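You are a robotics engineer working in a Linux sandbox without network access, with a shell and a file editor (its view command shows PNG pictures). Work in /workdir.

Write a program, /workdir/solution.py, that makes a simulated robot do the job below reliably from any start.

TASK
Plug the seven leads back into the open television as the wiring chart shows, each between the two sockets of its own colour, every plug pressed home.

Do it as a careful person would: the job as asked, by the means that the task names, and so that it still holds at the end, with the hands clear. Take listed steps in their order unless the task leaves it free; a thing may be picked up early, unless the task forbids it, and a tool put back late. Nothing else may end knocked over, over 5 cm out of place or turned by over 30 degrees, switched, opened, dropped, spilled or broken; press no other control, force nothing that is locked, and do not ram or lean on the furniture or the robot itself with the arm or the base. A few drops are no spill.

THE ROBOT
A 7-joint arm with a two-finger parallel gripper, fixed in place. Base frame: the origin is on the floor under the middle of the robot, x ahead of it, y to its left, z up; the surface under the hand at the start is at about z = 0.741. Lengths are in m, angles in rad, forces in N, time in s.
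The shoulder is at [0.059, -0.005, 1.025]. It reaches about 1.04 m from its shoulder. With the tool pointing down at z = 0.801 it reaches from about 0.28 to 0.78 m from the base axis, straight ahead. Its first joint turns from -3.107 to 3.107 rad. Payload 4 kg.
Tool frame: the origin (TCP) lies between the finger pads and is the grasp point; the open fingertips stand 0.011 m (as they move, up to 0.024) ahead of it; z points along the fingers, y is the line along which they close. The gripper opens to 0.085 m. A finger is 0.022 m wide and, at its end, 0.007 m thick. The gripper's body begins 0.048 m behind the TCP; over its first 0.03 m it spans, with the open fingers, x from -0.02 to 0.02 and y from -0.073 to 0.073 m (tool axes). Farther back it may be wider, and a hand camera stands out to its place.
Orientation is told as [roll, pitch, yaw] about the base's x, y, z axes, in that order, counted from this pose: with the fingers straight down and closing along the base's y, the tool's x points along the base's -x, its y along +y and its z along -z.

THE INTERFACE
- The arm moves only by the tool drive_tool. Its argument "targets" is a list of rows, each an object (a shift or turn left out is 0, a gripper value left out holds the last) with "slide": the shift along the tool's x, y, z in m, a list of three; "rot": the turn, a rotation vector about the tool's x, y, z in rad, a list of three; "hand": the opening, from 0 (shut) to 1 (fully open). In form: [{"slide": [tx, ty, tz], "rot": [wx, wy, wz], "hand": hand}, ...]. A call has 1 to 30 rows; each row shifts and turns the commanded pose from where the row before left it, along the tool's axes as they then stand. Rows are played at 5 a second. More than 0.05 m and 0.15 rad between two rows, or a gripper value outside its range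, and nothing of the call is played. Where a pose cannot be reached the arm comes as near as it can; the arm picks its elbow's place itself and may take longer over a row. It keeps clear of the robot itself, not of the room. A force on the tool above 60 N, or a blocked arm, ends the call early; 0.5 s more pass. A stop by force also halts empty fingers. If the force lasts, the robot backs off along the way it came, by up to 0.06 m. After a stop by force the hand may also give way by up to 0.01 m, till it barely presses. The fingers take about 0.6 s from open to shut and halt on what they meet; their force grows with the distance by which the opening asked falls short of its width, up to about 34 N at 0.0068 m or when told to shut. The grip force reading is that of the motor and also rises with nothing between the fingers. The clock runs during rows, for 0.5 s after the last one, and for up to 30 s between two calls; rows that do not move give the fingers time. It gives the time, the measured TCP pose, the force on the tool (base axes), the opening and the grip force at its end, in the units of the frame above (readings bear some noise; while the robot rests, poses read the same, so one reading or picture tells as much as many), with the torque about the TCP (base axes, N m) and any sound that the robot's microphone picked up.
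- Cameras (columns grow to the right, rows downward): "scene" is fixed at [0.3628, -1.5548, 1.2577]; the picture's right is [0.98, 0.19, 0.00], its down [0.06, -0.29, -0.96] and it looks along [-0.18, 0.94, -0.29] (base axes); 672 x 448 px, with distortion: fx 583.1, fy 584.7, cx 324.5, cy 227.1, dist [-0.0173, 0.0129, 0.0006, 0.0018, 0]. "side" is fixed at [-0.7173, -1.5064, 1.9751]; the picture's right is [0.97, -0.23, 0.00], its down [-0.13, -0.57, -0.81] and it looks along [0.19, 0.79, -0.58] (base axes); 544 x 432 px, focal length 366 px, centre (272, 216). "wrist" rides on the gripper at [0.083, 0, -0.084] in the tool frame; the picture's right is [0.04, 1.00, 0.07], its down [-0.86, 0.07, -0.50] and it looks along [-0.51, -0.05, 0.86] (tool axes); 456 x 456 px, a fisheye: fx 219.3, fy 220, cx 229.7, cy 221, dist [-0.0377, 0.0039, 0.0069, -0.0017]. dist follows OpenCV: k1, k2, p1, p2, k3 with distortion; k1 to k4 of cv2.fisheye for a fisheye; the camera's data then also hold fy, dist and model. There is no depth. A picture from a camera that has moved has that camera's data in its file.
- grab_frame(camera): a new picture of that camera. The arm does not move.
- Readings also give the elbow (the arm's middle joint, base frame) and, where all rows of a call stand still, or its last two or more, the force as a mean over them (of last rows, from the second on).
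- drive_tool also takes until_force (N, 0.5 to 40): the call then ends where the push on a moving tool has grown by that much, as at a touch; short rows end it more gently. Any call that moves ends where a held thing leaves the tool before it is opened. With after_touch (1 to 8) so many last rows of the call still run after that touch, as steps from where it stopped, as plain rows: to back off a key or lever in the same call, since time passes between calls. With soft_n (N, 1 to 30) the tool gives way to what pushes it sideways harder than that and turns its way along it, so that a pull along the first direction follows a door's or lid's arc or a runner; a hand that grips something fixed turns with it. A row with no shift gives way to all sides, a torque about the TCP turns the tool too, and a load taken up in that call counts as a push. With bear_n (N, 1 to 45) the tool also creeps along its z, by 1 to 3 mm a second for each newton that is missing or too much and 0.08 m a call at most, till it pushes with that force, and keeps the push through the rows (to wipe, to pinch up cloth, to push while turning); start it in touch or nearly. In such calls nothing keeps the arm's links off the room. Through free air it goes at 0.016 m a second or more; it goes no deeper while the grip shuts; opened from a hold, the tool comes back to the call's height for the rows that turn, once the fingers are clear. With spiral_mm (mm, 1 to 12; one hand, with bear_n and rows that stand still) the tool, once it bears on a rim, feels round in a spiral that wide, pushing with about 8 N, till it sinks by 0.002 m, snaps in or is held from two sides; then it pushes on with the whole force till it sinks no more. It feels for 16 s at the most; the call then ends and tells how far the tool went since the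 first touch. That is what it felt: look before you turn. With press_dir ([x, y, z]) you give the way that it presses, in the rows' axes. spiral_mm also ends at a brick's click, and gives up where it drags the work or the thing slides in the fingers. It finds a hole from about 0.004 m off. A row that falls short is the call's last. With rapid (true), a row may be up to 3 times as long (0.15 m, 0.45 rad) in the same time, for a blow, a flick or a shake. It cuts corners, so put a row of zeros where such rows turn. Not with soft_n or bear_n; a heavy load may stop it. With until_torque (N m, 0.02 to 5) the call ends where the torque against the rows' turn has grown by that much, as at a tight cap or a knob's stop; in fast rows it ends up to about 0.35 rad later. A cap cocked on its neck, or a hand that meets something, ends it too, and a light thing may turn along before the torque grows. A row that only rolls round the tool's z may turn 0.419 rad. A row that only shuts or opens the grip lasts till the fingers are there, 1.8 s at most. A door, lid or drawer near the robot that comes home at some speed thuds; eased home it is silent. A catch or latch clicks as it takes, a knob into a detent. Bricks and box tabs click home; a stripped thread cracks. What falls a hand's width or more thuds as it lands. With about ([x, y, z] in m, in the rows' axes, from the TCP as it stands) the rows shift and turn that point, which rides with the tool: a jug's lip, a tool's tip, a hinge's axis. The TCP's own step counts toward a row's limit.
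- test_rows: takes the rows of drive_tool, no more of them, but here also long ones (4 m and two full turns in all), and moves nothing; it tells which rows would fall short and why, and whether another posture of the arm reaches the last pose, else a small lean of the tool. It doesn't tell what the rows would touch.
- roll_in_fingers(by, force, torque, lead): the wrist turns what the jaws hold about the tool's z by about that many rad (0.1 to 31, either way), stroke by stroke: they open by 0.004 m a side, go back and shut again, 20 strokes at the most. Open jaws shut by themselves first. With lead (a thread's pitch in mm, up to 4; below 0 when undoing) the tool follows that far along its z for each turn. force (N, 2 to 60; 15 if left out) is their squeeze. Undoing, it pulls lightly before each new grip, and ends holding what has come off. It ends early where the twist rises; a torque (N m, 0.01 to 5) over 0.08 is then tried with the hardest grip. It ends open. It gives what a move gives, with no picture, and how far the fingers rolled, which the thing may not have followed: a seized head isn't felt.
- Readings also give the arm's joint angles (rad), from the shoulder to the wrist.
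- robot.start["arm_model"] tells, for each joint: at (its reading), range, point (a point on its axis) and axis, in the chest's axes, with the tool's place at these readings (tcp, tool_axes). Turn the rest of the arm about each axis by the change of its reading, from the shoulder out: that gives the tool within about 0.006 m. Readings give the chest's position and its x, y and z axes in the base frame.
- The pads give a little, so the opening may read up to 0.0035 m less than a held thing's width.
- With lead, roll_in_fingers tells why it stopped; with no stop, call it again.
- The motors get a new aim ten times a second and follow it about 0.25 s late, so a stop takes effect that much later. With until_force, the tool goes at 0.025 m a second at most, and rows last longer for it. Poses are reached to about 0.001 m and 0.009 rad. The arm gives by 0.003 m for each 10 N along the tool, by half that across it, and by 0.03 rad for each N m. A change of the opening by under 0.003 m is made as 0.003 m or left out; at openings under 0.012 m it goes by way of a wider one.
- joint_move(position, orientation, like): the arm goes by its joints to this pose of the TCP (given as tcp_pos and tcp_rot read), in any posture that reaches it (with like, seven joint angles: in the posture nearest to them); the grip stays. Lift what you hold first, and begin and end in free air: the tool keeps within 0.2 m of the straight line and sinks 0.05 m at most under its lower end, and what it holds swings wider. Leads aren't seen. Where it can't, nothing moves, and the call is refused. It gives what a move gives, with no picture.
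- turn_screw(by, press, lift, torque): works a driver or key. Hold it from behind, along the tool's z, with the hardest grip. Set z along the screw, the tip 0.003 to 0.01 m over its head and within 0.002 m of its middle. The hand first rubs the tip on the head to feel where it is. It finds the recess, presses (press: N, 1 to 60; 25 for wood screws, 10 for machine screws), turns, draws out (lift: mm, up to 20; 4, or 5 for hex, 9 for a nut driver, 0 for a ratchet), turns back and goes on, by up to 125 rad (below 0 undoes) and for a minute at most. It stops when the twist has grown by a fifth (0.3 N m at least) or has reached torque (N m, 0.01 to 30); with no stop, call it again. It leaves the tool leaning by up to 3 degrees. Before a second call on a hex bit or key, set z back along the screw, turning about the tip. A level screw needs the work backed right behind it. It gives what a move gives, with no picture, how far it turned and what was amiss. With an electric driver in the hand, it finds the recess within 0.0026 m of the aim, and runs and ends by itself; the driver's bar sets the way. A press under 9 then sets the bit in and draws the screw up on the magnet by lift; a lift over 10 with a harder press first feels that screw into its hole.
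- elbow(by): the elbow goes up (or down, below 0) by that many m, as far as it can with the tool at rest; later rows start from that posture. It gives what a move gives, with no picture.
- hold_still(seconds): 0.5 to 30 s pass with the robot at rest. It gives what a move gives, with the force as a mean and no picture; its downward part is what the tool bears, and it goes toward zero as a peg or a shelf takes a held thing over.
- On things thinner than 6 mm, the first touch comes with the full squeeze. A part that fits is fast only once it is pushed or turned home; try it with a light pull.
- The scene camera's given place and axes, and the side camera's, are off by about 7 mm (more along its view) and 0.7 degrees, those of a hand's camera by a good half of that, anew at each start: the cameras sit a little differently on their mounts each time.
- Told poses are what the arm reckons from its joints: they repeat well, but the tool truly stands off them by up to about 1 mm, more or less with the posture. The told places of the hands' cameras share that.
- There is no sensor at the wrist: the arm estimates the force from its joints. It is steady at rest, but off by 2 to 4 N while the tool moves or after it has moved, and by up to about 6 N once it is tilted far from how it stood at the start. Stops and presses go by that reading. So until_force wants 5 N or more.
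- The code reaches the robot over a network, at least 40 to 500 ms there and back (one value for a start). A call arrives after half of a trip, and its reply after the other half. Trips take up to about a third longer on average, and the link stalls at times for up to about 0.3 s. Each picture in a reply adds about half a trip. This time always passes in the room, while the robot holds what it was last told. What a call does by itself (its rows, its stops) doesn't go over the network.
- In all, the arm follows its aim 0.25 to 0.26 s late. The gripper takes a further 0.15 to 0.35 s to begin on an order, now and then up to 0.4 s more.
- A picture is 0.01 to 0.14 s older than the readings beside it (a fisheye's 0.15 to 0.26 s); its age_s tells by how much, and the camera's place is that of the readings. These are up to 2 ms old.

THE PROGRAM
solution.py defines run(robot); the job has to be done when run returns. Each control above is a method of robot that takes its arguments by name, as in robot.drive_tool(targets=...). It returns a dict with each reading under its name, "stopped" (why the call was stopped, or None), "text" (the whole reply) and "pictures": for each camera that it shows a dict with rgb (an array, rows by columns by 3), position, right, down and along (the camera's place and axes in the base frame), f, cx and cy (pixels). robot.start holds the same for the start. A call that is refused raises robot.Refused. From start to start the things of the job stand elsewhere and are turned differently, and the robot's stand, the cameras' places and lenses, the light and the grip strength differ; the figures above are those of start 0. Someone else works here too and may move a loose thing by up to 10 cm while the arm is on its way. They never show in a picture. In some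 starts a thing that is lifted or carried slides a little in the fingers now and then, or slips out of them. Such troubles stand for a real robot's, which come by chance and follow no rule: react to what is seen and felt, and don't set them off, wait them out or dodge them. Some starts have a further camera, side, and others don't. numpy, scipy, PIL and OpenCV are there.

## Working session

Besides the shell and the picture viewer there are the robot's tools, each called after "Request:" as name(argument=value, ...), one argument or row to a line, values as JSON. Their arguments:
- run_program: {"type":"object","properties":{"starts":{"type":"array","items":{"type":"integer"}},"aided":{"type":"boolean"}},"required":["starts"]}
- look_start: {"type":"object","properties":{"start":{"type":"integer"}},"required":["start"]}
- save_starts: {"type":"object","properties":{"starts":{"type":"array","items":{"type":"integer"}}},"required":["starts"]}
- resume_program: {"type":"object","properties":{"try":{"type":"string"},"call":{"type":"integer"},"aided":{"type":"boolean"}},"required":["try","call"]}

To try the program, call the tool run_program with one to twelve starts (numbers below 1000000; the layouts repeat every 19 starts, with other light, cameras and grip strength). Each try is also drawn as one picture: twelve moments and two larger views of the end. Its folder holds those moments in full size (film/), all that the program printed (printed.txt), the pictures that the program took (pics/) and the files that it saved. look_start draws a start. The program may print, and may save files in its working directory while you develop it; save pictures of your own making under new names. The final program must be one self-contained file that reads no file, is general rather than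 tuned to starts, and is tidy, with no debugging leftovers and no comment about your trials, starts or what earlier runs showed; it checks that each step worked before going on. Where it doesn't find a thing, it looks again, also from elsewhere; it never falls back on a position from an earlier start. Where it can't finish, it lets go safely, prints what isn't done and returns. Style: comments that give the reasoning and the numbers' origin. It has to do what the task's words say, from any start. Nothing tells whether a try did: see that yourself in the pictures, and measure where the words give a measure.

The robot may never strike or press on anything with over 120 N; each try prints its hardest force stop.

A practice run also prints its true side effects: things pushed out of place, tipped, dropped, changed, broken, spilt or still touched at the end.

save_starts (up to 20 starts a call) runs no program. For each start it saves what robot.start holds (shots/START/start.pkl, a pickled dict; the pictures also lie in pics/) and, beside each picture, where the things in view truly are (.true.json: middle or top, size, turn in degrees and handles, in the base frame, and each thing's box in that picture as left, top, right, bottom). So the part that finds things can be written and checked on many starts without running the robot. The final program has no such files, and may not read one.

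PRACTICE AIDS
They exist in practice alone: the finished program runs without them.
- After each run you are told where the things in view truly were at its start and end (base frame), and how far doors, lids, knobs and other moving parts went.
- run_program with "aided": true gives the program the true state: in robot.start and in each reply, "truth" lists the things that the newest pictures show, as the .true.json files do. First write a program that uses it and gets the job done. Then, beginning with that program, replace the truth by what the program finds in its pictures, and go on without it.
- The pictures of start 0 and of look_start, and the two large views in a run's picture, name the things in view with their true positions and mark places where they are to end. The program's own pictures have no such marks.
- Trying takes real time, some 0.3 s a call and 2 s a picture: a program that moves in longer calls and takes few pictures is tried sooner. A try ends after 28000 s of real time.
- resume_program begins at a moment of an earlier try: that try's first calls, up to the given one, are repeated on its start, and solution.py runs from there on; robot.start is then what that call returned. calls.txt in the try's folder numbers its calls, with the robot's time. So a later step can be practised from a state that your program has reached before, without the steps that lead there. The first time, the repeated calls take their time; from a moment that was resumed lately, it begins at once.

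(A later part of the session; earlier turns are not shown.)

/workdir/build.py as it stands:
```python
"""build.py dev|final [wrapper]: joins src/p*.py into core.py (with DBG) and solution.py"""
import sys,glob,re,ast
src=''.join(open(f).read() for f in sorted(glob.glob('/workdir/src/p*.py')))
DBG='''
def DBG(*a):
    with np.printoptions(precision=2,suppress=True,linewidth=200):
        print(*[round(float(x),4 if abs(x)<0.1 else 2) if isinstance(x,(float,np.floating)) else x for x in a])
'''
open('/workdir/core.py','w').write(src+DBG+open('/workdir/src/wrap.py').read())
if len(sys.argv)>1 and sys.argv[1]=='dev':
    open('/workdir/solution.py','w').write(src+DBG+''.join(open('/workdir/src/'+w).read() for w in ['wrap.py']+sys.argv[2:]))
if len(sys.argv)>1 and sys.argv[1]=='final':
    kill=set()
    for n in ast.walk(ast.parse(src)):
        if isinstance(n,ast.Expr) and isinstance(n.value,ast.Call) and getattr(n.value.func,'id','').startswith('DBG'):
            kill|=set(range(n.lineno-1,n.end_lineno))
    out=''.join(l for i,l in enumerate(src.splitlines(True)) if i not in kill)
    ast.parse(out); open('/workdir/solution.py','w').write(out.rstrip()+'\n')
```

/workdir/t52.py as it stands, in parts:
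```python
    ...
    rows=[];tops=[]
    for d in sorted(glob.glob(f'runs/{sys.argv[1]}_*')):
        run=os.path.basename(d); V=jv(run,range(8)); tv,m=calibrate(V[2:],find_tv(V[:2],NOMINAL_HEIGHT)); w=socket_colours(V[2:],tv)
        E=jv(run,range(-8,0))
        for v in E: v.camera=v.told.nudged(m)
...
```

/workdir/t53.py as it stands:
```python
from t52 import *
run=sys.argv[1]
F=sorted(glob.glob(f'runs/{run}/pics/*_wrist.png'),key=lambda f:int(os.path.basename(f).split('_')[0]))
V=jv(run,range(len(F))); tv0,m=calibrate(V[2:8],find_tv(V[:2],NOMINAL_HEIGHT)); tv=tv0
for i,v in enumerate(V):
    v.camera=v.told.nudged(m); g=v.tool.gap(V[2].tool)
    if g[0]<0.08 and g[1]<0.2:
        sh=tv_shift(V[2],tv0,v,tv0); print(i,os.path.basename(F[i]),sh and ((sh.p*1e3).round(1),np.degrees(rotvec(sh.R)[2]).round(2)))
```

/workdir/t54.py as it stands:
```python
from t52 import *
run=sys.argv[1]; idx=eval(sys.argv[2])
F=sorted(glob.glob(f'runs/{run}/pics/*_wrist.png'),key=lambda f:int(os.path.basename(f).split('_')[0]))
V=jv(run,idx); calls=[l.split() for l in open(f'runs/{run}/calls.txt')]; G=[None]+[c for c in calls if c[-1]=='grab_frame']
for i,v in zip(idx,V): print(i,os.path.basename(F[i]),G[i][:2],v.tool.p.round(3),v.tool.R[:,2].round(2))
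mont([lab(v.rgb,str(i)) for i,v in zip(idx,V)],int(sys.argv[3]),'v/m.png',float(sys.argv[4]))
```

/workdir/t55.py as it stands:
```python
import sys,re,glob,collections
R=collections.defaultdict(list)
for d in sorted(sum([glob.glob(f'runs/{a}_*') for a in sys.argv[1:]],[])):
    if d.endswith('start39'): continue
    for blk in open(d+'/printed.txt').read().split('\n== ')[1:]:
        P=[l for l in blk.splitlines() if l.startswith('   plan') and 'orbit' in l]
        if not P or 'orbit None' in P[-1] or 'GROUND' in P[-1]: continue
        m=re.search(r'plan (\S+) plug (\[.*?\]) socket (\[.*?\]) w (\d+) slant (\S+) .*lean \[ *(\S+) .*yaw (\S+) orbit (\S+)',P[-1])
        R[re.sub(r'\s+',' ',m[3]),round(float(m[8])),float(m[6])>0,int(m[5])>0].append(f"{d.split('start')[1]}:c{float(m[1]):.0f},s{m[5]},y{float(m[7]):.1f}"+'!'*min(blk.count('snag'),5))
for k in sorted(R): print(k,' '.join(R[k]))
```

```bash
cd /workdir && grep -n "def \|^class " solution.py | sed -n '/class Scout/,$p'; tail -150 solution.py
```

```text
1991:class Scout:
1994:    def __init__(self, arm):
1999:    def look(self):
2004:    def look_from(self, poses):
2008:    def survey(self):
2040:    def views_all_round(self, tv):
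2052:    def bench_views(self, variant):
2060:    def tv_views(self, lookouts):
2063:    def close_views(self, plug, variant):
2080:    def plug_near(self, views, lead, around, reach, least, hint=None):
2103:    def at_rest(self, plug):
2111:    def trace(self, lead, views):
2118:    def spot(self, lead, views):
2128:    def search(self, views=None):
2146:    def stray(self):
2155:    def inspect(self, lead, plug):
2181:    def follow_tv(self):
2192:    def level_tv(self):
2198:    def check_sockets(self):
2219:class Insertion:
2225:    def __init__(self, arm, home, held):
2233:    def snapped(self):
2237:    def depth(self):
2241:    def load(self):
2244:    def slide(self, by):
2248:    def touch(self, aim):
2254:    def lift(self):
2257:    def find_level(self):
2270:    def rock(self):
2276:    def push(self):
2301:    def push_afresh(self, width):
2310:    def attempt(self, width, doubt):
2341:class Job:
2342:    def __init__(self, robot):
2349:    def room(self):
2352:    def prepare(self, planner):
2368:    def lower_onto(self, lead, grasp):
2389:    def take(self, lead, grasp):
2404:    def firm_up(self, lead, grasp):
2417:    def look_in_hand(self, lead, grasp, doubt, noise):
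2425:    def carry(self, plan, held):
2437:    def lay_down(self, lead, plan, held):
2444:    def plug_in(self, planner, plan, grasp):
2466:    def put_aside(self, planner, grasp):
2481:    def ways_up(self, lead):
2487:        def turned(sway, yaw):
2492:        def dipped(side):
2501:    def let_go(self, lead):
2528:    def take_turn(self, planner):
2559:    def wire_lead(self, wanted):
2580:    def wire(self):
2590:def run(robot):
        lead.moved()
        self.carry(plan, grasp.held)
        for doubt in (1, 3, 4):
            self.arm.follow([(plan.home * grasp.held.inverse()).shifted(HOVER * UP)], 0.3)
            # Seen from the cord's side, a plug stands out poorly against its socket.
            noise = 1.5 * MM if grasp.held.R[0, 0] > 0 else 3 * MM
            grasp = self.look_in_hand(lead, grasp, doubt, noise / doubt)
            if Insertion(self.arm, plan.home, grasp.held).attempt(grasp.width, doubt):
                lead.seated.append(plan.socket)
                lead.moved([plan.lying] if plan.lying else [])
                lead.misses, lead.detour, lead.mirages = 0, DETOUR, []
                return
        raise Setback('its plug did not snap in')

    def put_aside(self, planner, grasp):
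        """Lays a plug that cannot go on where it is easy to take again, or else where it was."""
        arm, lead = self.arm, planner.lead
        plan = arm.holds and not arm.state['stopped'] and planner.plan_on(
            planner.to_ground([grasp._replace(tool=arm.pose)]))
        lead.moved()
        with contextlib.suppress(Setback):
            if plan:
                self.lay_down(lead, plan, grasp.held)
        if arm.holds and not lead.loose:
            reached = np.argmin([np.dot(pose.gap(arm.pose), (1, 0.2)) for pose in self.trail])
            arm.follow([pose.shifted(0.01 * UP) for pose in self.trail[reached::-1]], 0.4, 30)
            if arm.pose.gap(self.trail[0])[0] < 0.02:
                arm.follow(self.trail[:1], 0.3, 6)

    def ways_up(self, lead):
        """Paths from here up to travelling height, each of which sheds a cord in another way."""
        room, low = self.room, self.arm.pose
        top, across = room.above(low), unit(np.cross(UP, low.R[:, 1]))
        cord_side = np.sign(low.into(room.tv.out(SOCKETS[lead.sockets]))[:, 1].sum())

        def turned(sway, yaw):
            """Coming upright drops a cord that lies on a finger; turning unwinds one."""
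            R = turn(yaw * UP) @ top.R
            return [Pose(low.toward(top, 0.35).p + sway * lean_of(low), R), Pose(top.p, R)]

        def dipped(side):
            """A finger's knuckle holds a cord like a barb, until it is dipped by 30 degrees."""
            pose = Pose(low.p + 0.01 * UP, turn(0.5 * side * across) @ low.R)
            lacking = max(0.003 - min(room.hand_clearance(pose, self.arm.opening)), 0)
            return [pose.shifted(lacking * UP), Pose(top.p, pose.R)]

        return [turned(0.02, 0), dipped(cord_side), turned(0, 1.5), turned(0, -1.5),
                turned(-0.08, 0), dipped(-cord_side), turned(0, 3), turned(0, -3)]

    def let_go(self, lead):
        """Opens the fingers and draws them out of the cords.

        The hand backs out along its lean and then rises. Wherever it feels a pull, it goes back
        and tries another way.
        """
        arm, room = self.arm, self.room
        arm.grip(max(arm.opening, 0.012) + 0.01)
        for out, up in ((0.03, 0.01), (0.03, 0.022), (0.02, 0.03), (0.01, 0.035)):
            low = arm.pose.shifted(out * lean_of(arm.pose) + up * UP)
            clear = min(room.hand_clearance(low, arm.opening)) > 0.004
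            if clear and arm.margin_from_here([low], room) > 0:
                break
        arm.follow([low], 0.5, 10)
        low = arm.pose
        # 8 N is just over the force reading's error. A second round opens wider and pulls harder.
        rounds = ((None, 8), (0.045, 12))
        for (opening, guard), path in itertools.product(rounds, self.ways_up(lead)):
            if room.passable([low] + path) and arm.margin_from_here(path, room) > -0.05:
                if opening:
                    arm.grip(opening)
                arm.follow(path, 0.5, guard)
                if not arm.state['stopped']:
                    break
                arm.follow([low], 0.5)
        arm.rise(room)

    def take_turn(self, planner):
        """Takes one loose plug of a lead to its socket, or to a better place to take it from."""
        lead, leads = planner.lead, self.scout.leads
        plan = self.prepare(planner)
        # If taking it from here fails, laying it elsewhere becomes the better bet.
        lead.detour *= 0.7
        self.arm.grip(plan.grasp.opening)
        self.room.furnish(leads)
        if not self.arm.get_ready(path_of(plan), self.room):
            raise Setback('the arm did not get over its plug')
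        self.room.furnish(leads, lead, lead.loose)
        touching = [other for other in leads if other is not lead and np.linalg.norm(
            lead.course[:, None] - other.course, axis=-1).min(initial=1) < 0.015]
        grasp = None
        try:
            grasp = self.take(lead, plan.grasp)
            lead.loose.remove(plan.grasp.plug)
            if plan.socket is None:
                self.lay_down(lead, plan, grasp.held)
            else:
                grasp = self.firm_up(lead, grasp)
                self.plug_in(planner, plan, grasp)
        except Setback:
            if grasp:
                self.put_aside(planner, grasp)
            raise
        finally:
            self.let_go(lead)
            for other in touching:
                other.moved()

    def wire_lead(self, wanted):
        """Gives a lead up to nine turns for each plug, clearing the television of strays first."""
        patience = 9
        while patience and self.turns_left and not wanted.done:
            self.turns_left -= 1
            patience, seated = patience - 1, len(wanted.seated)
            self.scout.follow_tv()
            self.scout.search()
            lead = self.scout.stray() or wanted
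            planner = Planner(self.arm, self.room, self.scout.leads, lead, lead is not wanted)
            try:
                self.take_turn(planner)
            except (Setback, np.linalg.LinAlgError) as setback:     # a fit to nothing is singular
                print(f'{lead.name} lead: {setback}')
                lead.misses += 1
            if len(wanted.seated) > seated:
                patience = 9
            if 'pop' in self.arm.sounds:
                self.arm.sounds = ''
                self.scout.check_sockets()

    def wire(self):
        """Gives each lead its turns, then checks all sockets; three times round at the most."""
        for _ in range(3):
            for lead in self.scout.leads:
                self.wire_lead(lead)
            self.scout.check_sockets()
            if all(lead.done for lead in self.scout.leads) or not self.turns_left:
                break


def run(robot):
    """Does the job, and says what is left undone if it cannot finish."""
    job = Job(robot)
    try:
        job.scout.survey()
        job.wire()
    except (Setback, robot.Refused) as trouble:
        print(f'Giving up: {trouble}')
    done = [lead.name for lead in job.scout.leads if lead.done]
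    missing = [name for name in COLOURS if name not in done]
    print(f'Not plugged in at both ends: {", ".join(missing)}' if missing
          else 'All seven leads are plugged in.')
```

```bash
cd /workdir && export OMP_NUM_THREADS=1 OPENBLAS_NUM_THREADS=1; sed -e 's/range(-8,0)/range(-7,0)/' -e "s/{sys.argv\[1\]}_\*/{sys.argv[1]}*/" -e 's/c\[:2\]/c[:3]/' -e "s#v/m.png#v/k.png#" t52.py > t55.py; python3 t55.py 031_start130; python3 t54.py 031_start130 "range(-8,0)" 4 0.8; python3 t53.py 031_start130 | tail -40
```

```text
031_start130 tv moved [ 2.  -1.2  0. ] 0.45 open slots []
-8 1055_wrist.png ['992', '1957.6'] [ 0.26  -0.353  0.835] [ 0.53 -0.04 -0.85]
-7 1079_wrist.png ['1016', '1992.1'] [ 0.288 -0.13   1.   ] [ 0.27 -0.12 -0.95]
-6 1083_wrist.png ['1019', '1994.2'] [ 0.288 -0.129  1.   ] [ 0.27 -0.12 -0.95]
-5 1086_wrist.png ['1022', '1999.4'] [ 0.318 -0.355  0.974] [ 0.16  0.35 -0.92]
-4 1089_wrist.png ['1025', '2003.3'] [ 0.365 -0.076  0.973] [-0.04 -0.08 -1.  ]
-3 1095_wrist.png ['1030', '2023.0'] [ 0.248 -0.215  0.973] [ 0.52 -0.23 -0.82]
-2 1100_wrist.png ['1035', '2030.8'] [ 0.365 -0.258  0.973] [ 0.05  0.08 -1.  ]
-1 1103_wrist.png ['1038', '2034.7'] [0.413 0.017 0.971] [-0.17 -0.35 -0.92]
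2 009_wrist.png (array([0., 0., 0.]), np.float64(0.0))
12 055_wrist.png (array([-1.6,  0.5,  0. ]), np.float64(0.02))
13 058_wrist.png (array([-1.4,  0.3,  0. ]), np.float64(0.02))
21 118_wrist.png (array([-0.5,  1. ,  0. ]), np.float64(0.05))
29 176_wrist.png (array([-0.2,  0.6,  0. ]), np.float64(0.02))
37 231_wrist.png (array([-0.4,  0.8,  0. ]), np.float64(-0.0))
45 322_wrist.png (array([ 2. , -1.2,  0. ]), np.float64(0.41))
46 325_wrist.png (array([ 2. , -1.3,  0. ]), np.float64(0.43))
54 379_wrist.png (array([ 1.5, -0.3,  0. ]), np.float64(0.45))
55 382_wrist.png (array([ 1.5, -0.3,  0. ]), np.float64(0.44))
69 448_wrist.png (array([ 2.1, -0.9,  0. ]), np.float64(0.39))
75 484_wrist.png (array([ 1.9, -1.2,  0. ]), np.float64(0.41))
83 540_wrist.png (array([ 1.8, -1.1,  0. ]), np.float64(0.42))
91 596_wrist.png (array([ 1.6, -0. ,  0. ]), np.float64(0.47))
92 599_wrist.png (array([ 1.7, -0.2,  0. ]), np.float64(0.44))
108 714_wrist.png (array([ 2. , -1.4,  0. ]), np.float64(0.39))
118 774_wrist.png (array([ 1.4, -0. ,  0. ]), np.float64(0.45))
126 830_wrist.png (array([ 1.8, -0.5,  0. ]), np.float64(0.44))
134 889_wrist.png (array([ 2.1, -0.8,  0. ]), np.float64(0.42))
140 926_wrist.png (array([ 2.2, -1.1,  0. ]), np.float64(0.43))
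148 975_wrist.png (array([ 1.4, -0. ,  0. ]), np.float64(0.48))
156 1028_wrist.png (array([ 1.6, -1.4,  0. ]), np.float64(0.49))
164 1079_wrist.png (array([ 1.9, -1.5,  0. ]), np.float64(0.44))
165 1083_wrist.png (array([ 2. , -1.2,  0. ]), np.float64(0.45))
```

View /workdir/v/m.png

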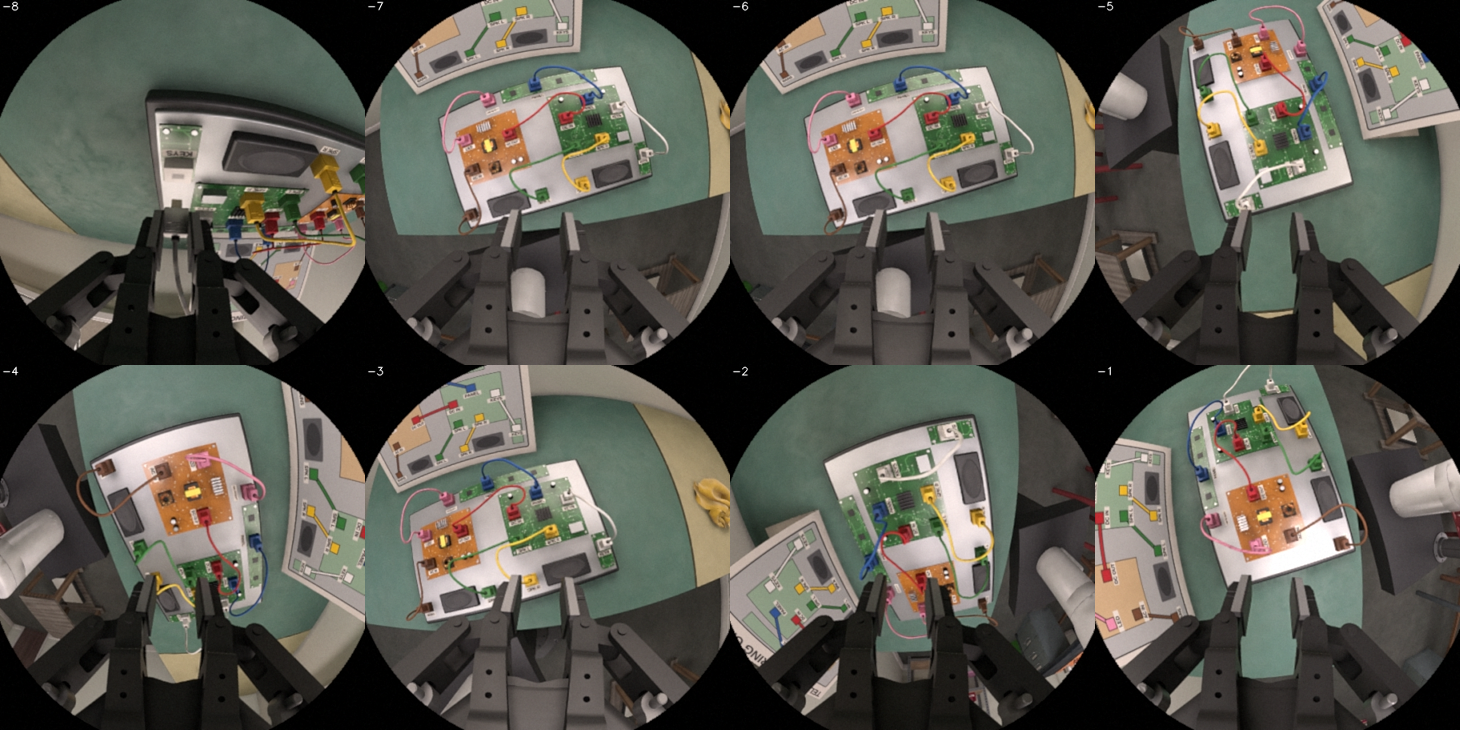

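View /workdir/v/k.png

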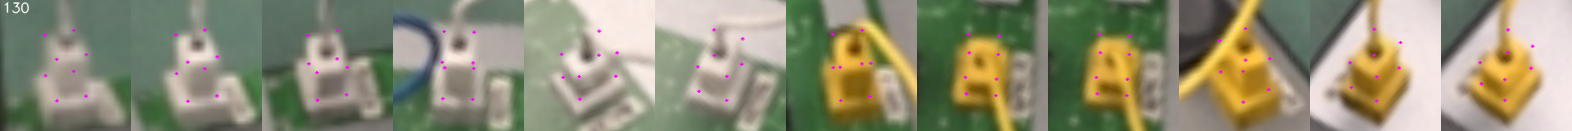

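```bash
cd /workdir && export OMP_NUM_THREADS=1 OPENBLAS_NUM_THREADS=1; awk '$1>=214 && $1<=308 {printf "%s:%s%s ", $1,$2,($4=="drive_tool"?"":"["$4"]")}' runs/031_start130/calls.txt; echo; python3 t54.py 031_start130 "range(37,47)" 5 0.7; sed -n '/^class Insertion/,/^class Job/p' solution.py
```

```text
214:442.6 215:444.8 216:445.7 217:445.8[grab_frame] 218:446.9 219:448.3 220:449.1 221:449.2[grab_frame] 222:451.1 223:452.0 224:452.1[grab_frame] 225:453.7 226:464.3 227:467.2 228:468.0 229:468.9 230:469.0[grab_frame] 231:470.7 232:471.7 233:473.0 234:474.2 235:475.4 236:476.4 237:477.2 238:478.5 239:479.5 240:480.3 241:481.1 242:482.2 243:483.4 244:484.2 245:485.2 246:486.3 247:487.1 248:488.1 249:489.1 250:490.1 251:491.1 252:492.1 253:492.9 254:494.1 255:495.4 256:496.2 257:497.2 258:498.2 259:499.1 260:500.1 261:501.3 262:502.1 263:503.0 264:503.8 265:504.6 266:505.4 267:506.2 268:507.1 269:509.0 270:509.8 271:510.7 272:511.5 273:512.3 274:514.1 275:516.3 276:520.5 277:523.5 278:531.3 279:533.3 280:534.1 281:547.8[joint_move] 282:550.0 283:550.8 284:550.9[grab_frame] 285:552.0 286:552.8 287:553.0[grab_frame] 288:559.9 289:560.7 290:560.9[grab_frame] 291:562.4 292:563.2 293:563.3[grab_frame] 294:565.6 295:566.4 296:566.5[grab_frame] 297:571.8 298:574.1 299:577.4[joint_move] 300:580.0 301:582.2 302:583.1 303:583.2[grab_frame] 304:584.4 305:585.8 306:586.6 307:586.8[grab_frame] 308:588.5 
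37 231_wrist.png ['201', '407.3'] [ 0.286 -0.128  1.001] [ 0.27 -0.12 -0.96]
38 234_wrist.png ['204', '412.5'] [ 0.148 -0.432  0.814] [-0.   -0.01 -1.  ]
39 237_wrist.png ['207', '415.1'] [ 0.176 -0.286  0.814] [ 0.  0. -1.]
40 241_wrist.png ['210', '419.1'] [ 0.319 -0.328  0.843] [-0. -0. -1.]
41 249_wrist.png ['217', '445.8'] [ 0.244 -0.411  0.784] [ 0.04 -0.41 -0.91]
42 253_wrist.png ['221', '449.2'] [ 0.244 -0.413  0.763] [ 0.03 -0.42 -0.91]
43 256_wrist.png ['224', '452.1'] [ 0.244 -0.413  0.763] [ 0.03 -0.42 -0.91]
44 263_wrist.png ['230', '469.0'] [ 0.271 -0.203  0.834] [-0.75  0.06 -0.66]
45 322_wrist.png ['284', '550.9'] [ 0.285 -0.127  1.   ] [ 0.27 -0.12 -0.95]
46 325_wrist.png ['287', '553.0'] [ 0.289 -0.13   1.001] [ 0.27 -0.12 -0.95]
class Insertion:
    """Feels for a slot with the held plug and presses it in until it snaps.

    The plug is lifted between tries: dragged over the socket, it would pivot in the fingers.
    """

    def __init__(self, arm, home, held):
        self.arm, self.home, self.down = arm, home, home.R[:, 0]
        # The hand's pose that has the plug's tip in the slot's mouth.
        self.top = (home * held.inverse()).shifted(-TIP_LENGTH * self.down)
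        self.unloaded = arm.force
        arm.sounds = ''

    @property
    def snapped(self):
        return 'snap' in self.arm.sounds

    @property
    def depth(self):
        return (self.arm.pose.p - self.top.p) @ self.down

    @property
    def load(self):
        return (self.unloaded - self.arm.force) @ self.down

    def slide(self, by):
        """Shifts the arm's aim, which under load lies ahead of where the hand is."""
        return self.arm.drive([{'slide': (by @ self.arm.pose.R).tolist()}])

    def touch(self, aim):
        """Sets the plug down with about 7 N, by aiming 3 mm too deep."""
        self.arm.follow([aim.shifted(-0.007 * self.down), aim.shifted(-0.003 * self.down)], 0.1)
        self.unloaded = self.arm.force
        self.arm.follow([aim.shifted(0.003 * self.down)], 0.07)

    def lift(self):
        self.slide(-(max(self.load, 0) * GIVE_DOWN + max(self.depth, 0) + 0.006) * self.down)

    def find_level(self):
        """Feels the socket's top beside the slot: pictures tell a held plug's length least well."""
        self.top = self.top.shifted(-0.003 * self.down)
        for _ in range(6):
            self.touch(self.top.shifted(0.006 * self.home.R[:, 2]))
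            depth = self.depth
            self.top = self.top.shifted(depth * self.down)
            if depth < 1.5 * MM:
                self.lift()
            if abs(depth) < 1.0 * MM:
                return
        raise Setback('its socket is not to be felt')

    def rock(self):
        """Rocks the plug by 5 degrees each way about the slot's mouth, to free it if wedged."""
        here, mouth = self.arm.pose, self.home.out((BODY_HALF[0], 0, 0))
        spins = [turn(angle * here.R[:, 1]) for angle in (0, 0.04, 0.085, 0, -0.085, -0.04, 0)]
        self.arm.drive(as_rows([Pose(mouth + R @ (here.p - mouth), R @ here.R) for R in spins]))

    def push(self):
        """Pushes harder, 4 N at a time, for as long as the plug gives way. Returns the load.

        A slot resists like a spring, with up to 45 N at 4 mm, and then takes the plug in.
        """
        start, rocked = self.arm.pose.p, False
        for step in range(16):
            if self.load > (14 if self.snapped else 48) or self.depth > TIP_LENGTH + 1.5 * MM:
                break
            due = min(0.2 + 0.3 * step, 3) * MM
            if not self.snapped and (MM < self.depth < due and not rocked
                                     or self.load > 27 and self.depth > 2.5 * MM):
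                self.rock()
                rocked = True
            # A hand that strays farther than it sinks is tipping the plug over on the socket.
            strayed = np.linalg.norm(np.cross(self.arm.pose.p - start, self.down))
            if not self.snapped and (self.depth < due or strayed > max(self.depth, 2 * MM)):
                break
            # Giving way to the sideways force lets the slot centre the plug. Beyond the 1.5 mm
            # that its mouth can guide, that would only tip the plug in the fingers.
            aside = np.clip(self.arm.force - self.unloaded + self.load * self.down, -8, 8)
            if not self.slide(0.002 * self.down + 0.7 * (strayed < 1.5 * MM) * GIVE_ASIDE * aside):
                break
        return self.load

    def push_afresh(self, width):
        """Half way in, a plug stands by itself. A fresh grip, higher up, takes out any wedging."""
        self.slide(-max(self.load, 0) * GIVE_DOWN * self.down)
        self.arm.grip(width + 0.008)
        self.slide((0.003 - self.depth) * self.down)
        self.arm.grip(0)
        self.slide(0.003 * self.down)
        self.push()

    def attempt(self, width, doubt):
        """Tries the likeliest places for the slot; whether the plug snapped in."""
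        self.find_level()
        # The aim is least sure in the direction of the lean, which the camera looks along.
        pads = unit(self.top.R[:, 1] - (self.top.R[:, 1] @ self.down) * self.down)
        grid = plane_grid(7 * MM, 5 * MM, 0.25 * MM)
        chance = np.exp(-np.hypot(grid[..., 0] / 1.2, grid[..., 1] / 0.7) / MM / np.sqrt(doubt))
        offsets = grid @ np.array([np.cross(pads, self.down), pads, self.down])
        for _ in range(12):
            self.touch(self.top.shifted(offsets.reshape(-1, 3)[cv2.blur(chance, (9, 9)).argmax()]))
            tried = self.arm.pose.p - self.top.p - self.depth * self.down
            load = self.push()
            if not self.snapped and self.depth > 4 * MM:
                self.push_afresh(width)
            if self.snapped:
                self.slide(-max(self.load, 0) * GIVE_DOWN * self.down)
                return True
            # After a hard or a deep push the plug may sit differently in the fingers.
            shaken = load > 20 or self.depth > 2.5 * MM
            self.top = self.top.shifted(0.3 * self.depth * self.down)
            self.lift()
            if shaken:
                break
            chance /= 1 + (1.4 * MM / (np.linalg.norm(offsets - tried, axis=-1) + 0.2 * MM)) ** 6
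        return False


# ---------------------------------------------------------------------------
# The job
# ---------------------------------------------------------------------------

class Job:
```

View /workdir/v/m.png

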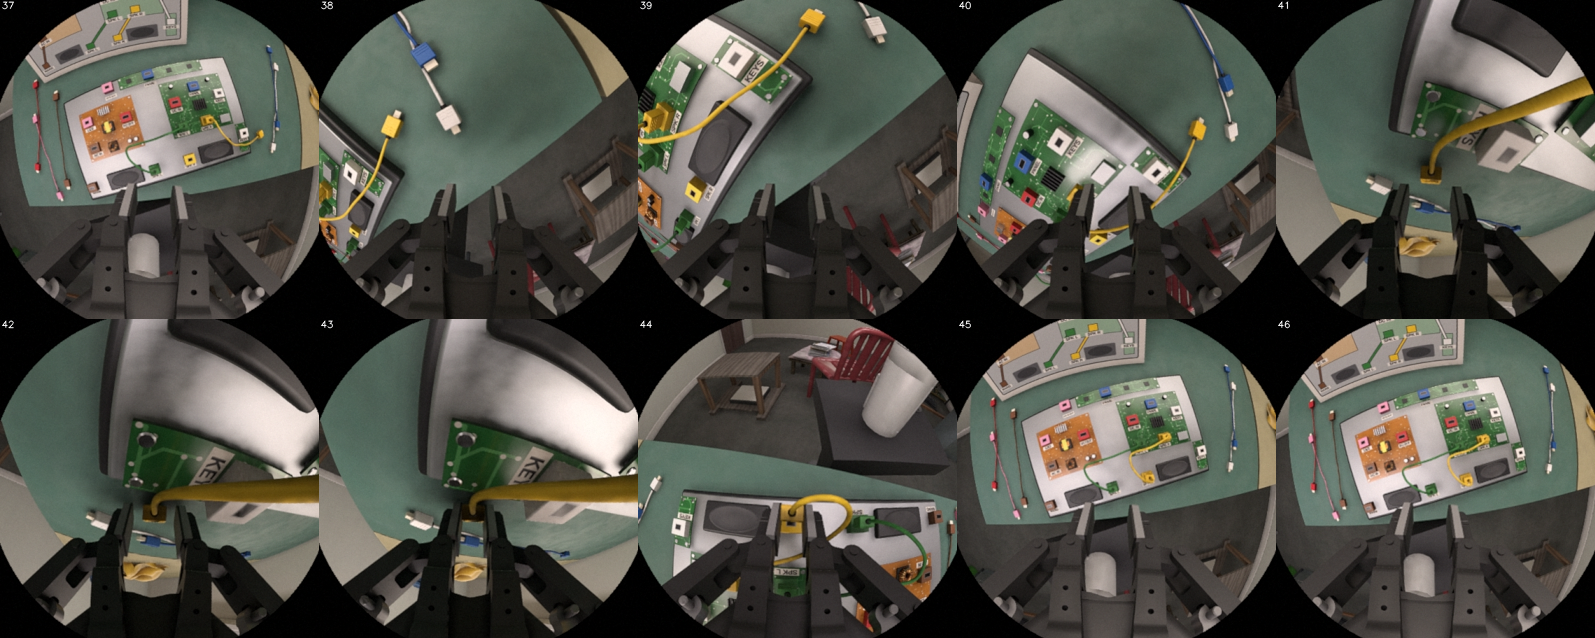

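```bash
cd /workdir && cmp solution.py v/solution_031.py && cat > solution.py <<'E'
def run(robot):
    print(robot.start.get('stopped'), '|', robot.start.get('text'))
E
```

```text
(no output)
```

Request:
resume_program(
  try="031_start130",
  call=281,
  aided=true,
)

```text
start 130: the simulator could not run this start; take another
```

```bash
cd /workdir && python3 build.py dev && ls runs | tail -3
```

```text
031_start129
031_start130
032_start130
```

Request:
run_program(
  starts=[130,126,120],
  aided=true,
)

```text
start 130: the program ran to its end; ended at 1789 s after 938 calls; force stops 0; side effects: none; picture: runs/033_start130/film.png
truly, at the start (base frame, m): brown lead middle [0.432, 0.095, 0.741]; brown plug middle [0.31, 0.126, 0.744], turned -104.0 degrees; brown plug middle [0.554, 0.067, 0.744], turned -104.0 degrees; pink lead middle [0.41, 0.167, 0.741]; pink plug middle [0.286, 0.172, 0.744], turned -92.0 degrees; pink plug middle [0.534, 0.162, 0.744], turned -94.0 degrees; red lead middle [0.512, 0.162, 0.742]; red plug middle [0.393, 0.217, 0.744], turned -124.0 degrees; red plug middle [0.641, 0.133, 0.744], turned -98.0 degrees; blue lead middle [0.371, -0.55, 0.741]; blue plug middle [0.25, -0.5, 0.746], turned -112.0 degrees; blue plug middle [0.493, -0.599, 0.744], turned -113.0 degrees; green lead middle [0.494, 0.24, 0.741]; green plug middle [0.36, 0.244, 0.744], turned -91.0 degrees; green plug middle [0.628, 0.239, 0.744], turned -91.0 degrees; yellow lead middle [0.316, -0.433, 0.741]
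truly, at the end (base frame, m): brown lead middle [0.3, 0.0, 0.835]; brown plug middle [0.362, -0.011, 0.784], turned 87.0 degrees; brown plug middle [0.28, 0.037, 0.784], turned -94.0 degrees; pink lead middle [0.443, -0.036, 0.831]; pink plug middle [0.48, -0.087, 0.784], turned 83.0 degrees; pink plug middle [0.424, -0.015, 0.784], turned -95.0 degrees; red lead middle [0.372, -0.169, 0.838]; red plug middle [0.397, -0.104, 0.784], turned 87.0 degrees; red plug middle [0.388, -0.213, 0.784], turned -95.0 degrees; blue lead middle [0.431, -0.228, 0.846]; blue plug middle [0.473, -0.182, 0.784], turned -95.0 degrees; blue plug middle [0.412, -0.268, 0.784], turned -94.0 degrees; green lead middle [0.311, -0.135, 0.832]; green plug middle [0.267, -0.121, 0.784], turned 84.0 degrees; green plug middle [0.333, -0.208, 0.784], turned -95.0 degrees; yellow lead middle [0.299, -0.206, 0.828]
                                                                                                                                                                                                                                                                                                                                                                                                                                                                                                                                                                                                                                                                                                                                                                                                                                                                                                                                                                                                                                                                                                                                                                                                                                                                                                                                                                                                                                                                                                                                                         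                                                                                                                                                                                                                                                                                                                                                                                                                                                                                                                                                                                                                                                                                                                                                                                                                                                                                                                                                                                                                                         .

start 126: the program ran to its end; ended at 2374 s after 1186 calls; force stops 0; side effects: none; picture: runs/033_start126/film.png
truly, at the start (base frame, m): brown lead middle [0.359, 0.277, 0.75]; brown plug middle [0.236, 0.249, 0.753], turned -77.0 degrees; brown plug middle [0.481, 0.307, 0.753], turned -77.0 degrees; pink lead middle [0.408, 0.38, 0.75]; pink plug middle [0.291, 0.338, 0.753], turned -70.0 degrees; pink plug middle [0.524, 0.423, 0.753], turned -70.0 degrees; red lead middle [0.405, 0.305, 0.75]; red plug middle [0.275, 0.276, 0.753], turned -77.0 degrees; red plug middle [0.535, 0.336, 0.753], turned -77.0 degrees; blue lead middle [0.615, -0.347, 0.75]; blue plug middle [0.485, -0.332, 0.753], turned -96.0 degrees; blue plug middle [0.746,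 -0.36, 0.753], turned -96.0 degrees; green lead middle [0.46, 0.456, 0.75]; green plug middle [0.327, 0.438, 0.753], turned -82.0 degrees; green plug middle [0.592, 0.476, 0.753], turned -82.0 degrees; yellow lead middle [0.622, -0.202, 0.75]
truly, at the end (base frame, m): brown lead middle [0.319, 0.144, 0.843]; brown plug middle [0.381, 0.162, 0.793], turned 111.0 degrees; brown plug middle [0.287, 0.17, 0.793], turned -69.0 degrees; pink lead middle [0.465, 0.172, 0.849]; pink plug middle [0.521, 0.142, 0.793], turned 110.0 degrees; pink plug middle [0.44, 0.183, 0.794], turned -70.0 degrees; red lead middle [0.448, 0.047, 0.846]; red plug middle [0.49, -0.011, 0.793], turned 108.0 degrees; red plug middle [0.452, 0.091, 0.793], turned -69.0 degrees; blue lead middle [0.55, 0.008, 0.859]; blue plug middle [0.534, -0.051, 0.793], turned -68.0 degrees; blue plug middle [0.554, 0.052, 0.793], turned -69.0 degrees; green lead middle [0.401, -0.027, 0.828]; green plug middle [0.438, -0.03, 0.793], turned 110.0 degrees; green plug middle [0.341, 0.022, 0.793], turned -67.0 degrees; yellow lead middle [0.408, -0.042, 0.835]
                                                                                                                                                                                                                                                                                                                                                                                                                                                                                                                                                                                                                                                                                                                                                                                                                                                                                                                                                                                                                                                                                                                                                                                                                                                                                                         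                                                                                                                                                                                                                                                                                                                                                                                                                                                                                                                                                                                                                                                                                                                                                                                                                                                                                                                                                                                                                                                                                                                                                                                                                                                                                         .

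start 120: the program ran to its end; ended at 3692 s after 1850 calls; force stops 0; side effects: none; picture: runs/033_start120/film.png
truly, at the start (base frame, m): brown lead middle [0.458, 0.172, 0.749]; brown plug middle [0.334, 0.194, 0.752], turned -100.0 degrees; brown plug middle [0.582, 0.152, 0.752], turned -100.0 degrees; pink lead middle [0.544, 0.243, 0.75]; pink plug middle [0.429, 0.29, 0.752], turned -112.0 degrees; pink plug middle [0.659, 0.197, 0.752], turned -112.0 degrees; red lead middle [0.574, 0.212, 0.749]; red plug middle [0.443, 0.189, 0.752], turned -79.0 degrees; red plug middle [0.705, 0.238, 0.752], turned -79.0 degrees; blue lead middle [0.365, -0.505, 0.749]; blue plug middle [0.241, -0.463, 0.752], turned -108.0 degrees; blue plug middle [0.49, -0.545, 0.752], turned -108.0 degrees; green lead middle [0.474, 0.297, 0.749]; green plug middle [0.342, 0.319, 0.752], turned -99.0 degrees; green plug middle [0.607, 0.277, 0.752], turned -99.0 degrees; yellow lead middle [0.433, -0.36, 0.749]
truly, at the end (base frame, m): brown lead middle [0.375, 0.071, 0.842]; brown plug middle [0.361, 0.109, 0.792], turned 80.0 degrees; brown plug middle [0.437, 0.052, 0.792], turned -101.0 degrees; pink lead middle [0.517, 0.02, 0.837]; pink plug middle [0.498, 0.04, 0.792], turned 78.0 degrees; pink plug middle [0.545, -0.038, 0.793], turned -103.0 degrees; red lead middle [0.465, -0.124, 0.836]; red plug middle [0.439, -0.152, 0.792], turned 80.0 degrees; red plug middle [0.46, -0.045, 0.792], turned 78.0 degrees; blue lead middle [0.516, -0.173, 0.826]; blue plug middle [0.456, -0.209, 0.792], turned 77.0 degrees; blue plug middle [0.527, -0.131, 0.792], turned 78.0 degrees; green lead middle [0.368, -0.066, 0.841]; green plug middle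 [0.33, -0.046, 0.792], turned 78.0 degrees; green plug middle [0.385, -0.14, 0.792], turned -101.0 degrees; yellow lead middle [0.352, -0.133, 0.836]
                                                                                                                                                                                                                                                                                                                                                                                                                                                                                                                                                                                                                                                                                                                                                                                                                                                                                                                                                                                                                                                                                                                                                                                                                                                                                                                                                                                                                                                                                                                                                                                                                                                                                                                                                                                                                                                                                                                                                                                                                                                                                                                                                                                                                                                                                                                                         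                                                                                                                                                                                                                                                         .
```

```bash
cd /workdir && cp v/solution_031.py solution.py; ls runs | tail -4
```

```text
032_start130
033_start120
033_start126
033_start130
```

```bash
cd /workdir && cmp solution.py v/solution_031.py && echo final-restored; for s in 130 126 120; do echo "--- $s"; grep -hE 'lead:|All seven|Not plugged' runs/033_start$s/printed.txt | uniq -c; done; echo; grep -E '^==|lead:|   plan|snag|carry stop|slots|tv shift \[ *-?([0-9]{2}|[2-9])' runs/033_start120/printed.txt | sed -E 's/ +/ /g; s/ real.*//; s/stopped in row[^[]*//' | cut -c1-170
```

```text
final-restored
--- 130
      1 All seven leads are plugged in.
--- 126
      4 green lead: the arm did not get over its plug
      1 green lead: the fingers missed it
      1 yellow lead: the arm did not get over its plug
      1 yellow lead: its plug is not where it was expected
      1 blue lead: its socket is not to be felt
      1 All seven leads are plugged in.
--- 120
      1 pink lead: its plug is not where it was expected
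      1 red lead: the lead was held back or lost on the way
      1 red lead: its plug did not snap in
      1 red lead: there is no way to take its plug
      1 pink lead: its plug is not where it was expected
      1 pink lead: the fingers missed it
      1 All seven leads are plugged in.

== green 0 t 74.6 pic 12 call 43
 plan 3.91 plug [106 405] socket [-25 -48] w 18 slant 30 g 1.85 tail 0 lean [0.5 0. ] lying [ -92 -242] yaw -0.0463 orbit None
== green 1 t 202.3 pic 20 call 95
 plan 4.46 plug [ -92 -236] socket [-98 35] w 18 slant 39 g 2.14 tail 0 lean [0.6 0. ] lying None yaw 1.54 orbit -2.07
 snag [ 0. -0.68 0. ] [-1.6 -1.6 -4.2] [-0.04 0.03 0.12]
 snag [0.5 0. 0. ] [-2.2 -3.3 -4.9] [-0.05 0.03 0.08]
== yellow 0 t 384.5 pic 39 call 193
 plan 3.65 plug [ 188 -245] socket [ -25 -105] w 18 slant 48 g 3.09 tail 0 lean [0.7 0. ] lying [ -86 -259] yaw -0.063 orbit None
== yellow 1 t 485.8 pic 47 call 243
 plan 5.19 plug [ -87 -267] socket [-98 -45] w 18 slant -45 g 2.28 tail 0 lean [0.7 0. ] lying None yaw 1.3 orbit -1.86
== red 0 t 583.3 pic 55 call 300
 plan 17.66 plug [-63 382] GROUND [-20 310] w 4 slant -97 g 1.25 tail 0.044 lean [-0.1 0. ] lying [188 310] yaw 0.19 orbit None
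== red 0 t 665.2 pic 60 call 328
 plan 20.03 plug [-59 309] GROUND [-20 370] w 4 slant 88 g 1.25 tail 0.044 lean [-0. 0.] lying [188 370] yaw 0.18 orbit None
== red 0 t 843.8 pic 77 call 398
pink lead: its plug is not where it was expected
== red 0 t 943.6 pic 90 call 446
 plan 4.36 plug [172 365] socket [30 62] w 18 slant 27 g 1.95 tail 0 lean [ 0.5 -0. ] lying [-16 245] yaw 0.0032 orbit None
 carry stop [0.9 1.3 0.5] 0.0175 [ 0.4 1.15 -0.5 1.9 2.21 1.36 -2.72]
 plan none
red lead: the lead was held back or lost on the way
== red 0 t 1072.4 pic 106 call 512
 plan 3.35 plug [-59 370] socket [30 62] w 18 slant 18 g 0.37 tail 0 lean [-0.3 -0. ] lying [ 57 248] yaw -0.0794 orbit None
 plan 11.31 plug [-57 370] GROUND [-60 330] w 18 slant 14 g 0.37 tail 0 lean [0.7 0. ] lying [188 330] yaw -0.0108 orbit None
red lead: its plug did not snap in
== red 0 t 1438.4 pic 125 call 744
 plan 25.82 plug [-40 286] GROUND [-60 410] w 12 slant 91 g 2.73 tail 0 lean [-0. 0.] lying [188 410] yaw -0.63 orbit None
== red 0 t 1617.8 pic 140 call 811
red lead: there is no way to take its plug
== red 0 t 1740.5 pic 156 call 867
 plan 7.47 plug [-59 410] socket [ 30 -48] w 18 slant 42 g 2.29 tail 0 lean [ 0.7 -0. ] lying [ -16 -245] yaw -3.39 orbit None
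== red 1 t 1953.6 pic 176 call 963
 plan 13.7 plug [ -11 -236] GROUND [ 205 -178] w 12 slant -79 g 0.72 tail 0 lean [ 0.2 -0.3] lying None yaw 0.4 orbit 1.13
== red 1 t 2101.4 pic 191 call 1027
 plan 20.69 plug [ 180 -145] GROUND [ 201 -126] w 4 slant 63 g 1.1 tail 0.034 lean [-0.2 0.1] lying None yaw -0.23 orbit 0.24
== red 1 t 2168.9 pic 199 call 1061
 plan 20.99 plug [ 213 -127] GROUND [ 184 -118] w 4 slant 69 g 1.52 tail 0.054 lean [-0.1 0.1] lying None yaw -0.23 orbit 0.0475
== red 1 t 2224.8 pic 204 call 1086
 plan 20.56 plug [ 207 -125] GROUND [ 201 -126] w 4 slant -56 g 1.22 tail 0.034 lean [-0.3 0.1] lying None yaw -0.3 orbit 0.0311
== red 1 t 2290.9 pic 209 call 1113
 plan 21.65 plug [ 203 -124] GROUND [68 66] w 4 slant -74 g 1.25 tail 0.044 lean [-0. -0.1] lying None yaw 1.54 orbit 1.74
== red 1 t 2354.2 pic 214 call 1139
 plan 22.72 plug [86 74] GROUND [-3 58] w 4 slant -76 g 1.52 tail 0.054 lean [-0. 0.] lying None yaw 0.3 orbit 0.96
== red 1 t 2422.2 pic 219 call 1166
 plan 21.04 plug [41 83] GROUND [71 75] w 4 slant 62 g 1.41 tail 0.034 lean [-0.1 -0.2] lying None yaw -0.29 orbit -0.42
== red 1 t 2491.3 pic 227 call 1200
 plan 21.6 plug [87 88] GROUND [-3 58] w 4 slant -78 g 1.51 tail 0.054 lean [-0. 0.] lying None yaw 0.4 orbit 0.89
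== red 1 t 2556.2 pic 232 call 1225
 plan 7.74 plug [-8 86] socket [30 62] w 18 slant 24 g 3.66 tail 0 lean [-0.4 -0. ] lying None yaw 0.78 orbit -0.2
== blue 0 t 2645.5 pic 240 call 1277
 plan 2.3 plug [ 155 -422] socket [112 -10] w 18 slant 27 g 1.62 tail 0 lean [-0.5 0. ] lying [ 189 -157] yaw -3.03 orbit None
== blue 1 t 2764.9 pic 248 call 1333
 plan 4.7 plug [ 176 -173] socket [ 58 -100] w 18 slant 33 g 3.45 tail 0 lean [0.5 0. ] lying None yaw 1.8 orbit -0.98
== pink 0 t 2855.5 pic 257 call 1386
pink lead: its plug is not where it was expected
== pink 0 t 2882.8 pic 264 call 1407
 plan 3.68 plug [-14 359] socket [ 50 152] w 12 slant 36 g 1.67 tail 0 lean [-0. 0.6] lying [ 78 316] yaw 2.72 orbit None
== pink 1 t 3059.9 pic 281 call 1492
 plan 16.0 plug [107 112] GROUND [ 27 226] w 4 slant -63 g 4.81 tail 0.13 lean [ 0. -0.2] lying None yaw -2.99 orbit -2.94
pink lead: the fingers missed it
== pink 1 t 3124.3 pic 289 call 1525
 plan 6.59 plug [-33 298] socket [112 85] w 18 slant 32 g 4.71 tail 0 lean [ 0.5 -0. ] lying None yaw -1.83 orbit -2.97
 plan 6.6 plug [-32 298] socket [112 85] w 18 slant 26 g 4.71 tail 0 lean [ 0.4 -0.1] lying None yaw -1.8 orbit -2.97
== brown 0 t 3224.1 pic 300 call 1583
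 plan 3.3 plug [107 278] socket [-12 152] w 18 slant 36 g 2.38 tail 0 lean [ 0.6 -0. ] lying [-89 299] yaw -0.0308 orbit None
== brown 1 t 3372.7 pic 317 call 1664
 plan 3.07 plug [-88 305] socket [-98 192] w 18 slant -45 g 2.32 tail 0 lean [ 0.7 -0. ] lying None yaw -1.45 orbit 0.63
== white 0 t 3460.2 pic 325 call 1717
 plan 0.65 plug [ 242 -264] socket [ 30 -155] w 18 slant 27 g 1.62 tail 0 lean [ 0.5 -0. ] lying [ -47 -302] yaw -0.34 orbit None
== white 1 t 3560.1 pic 333 call 1767
 plan 2.8 plug [ -16 -324] socket [ -75 -193] w 12 slant 42 g 2.32 tail 0 lean [-0. -0.7] lying None yaw -0.4 orbit -0.89
slots {}
```

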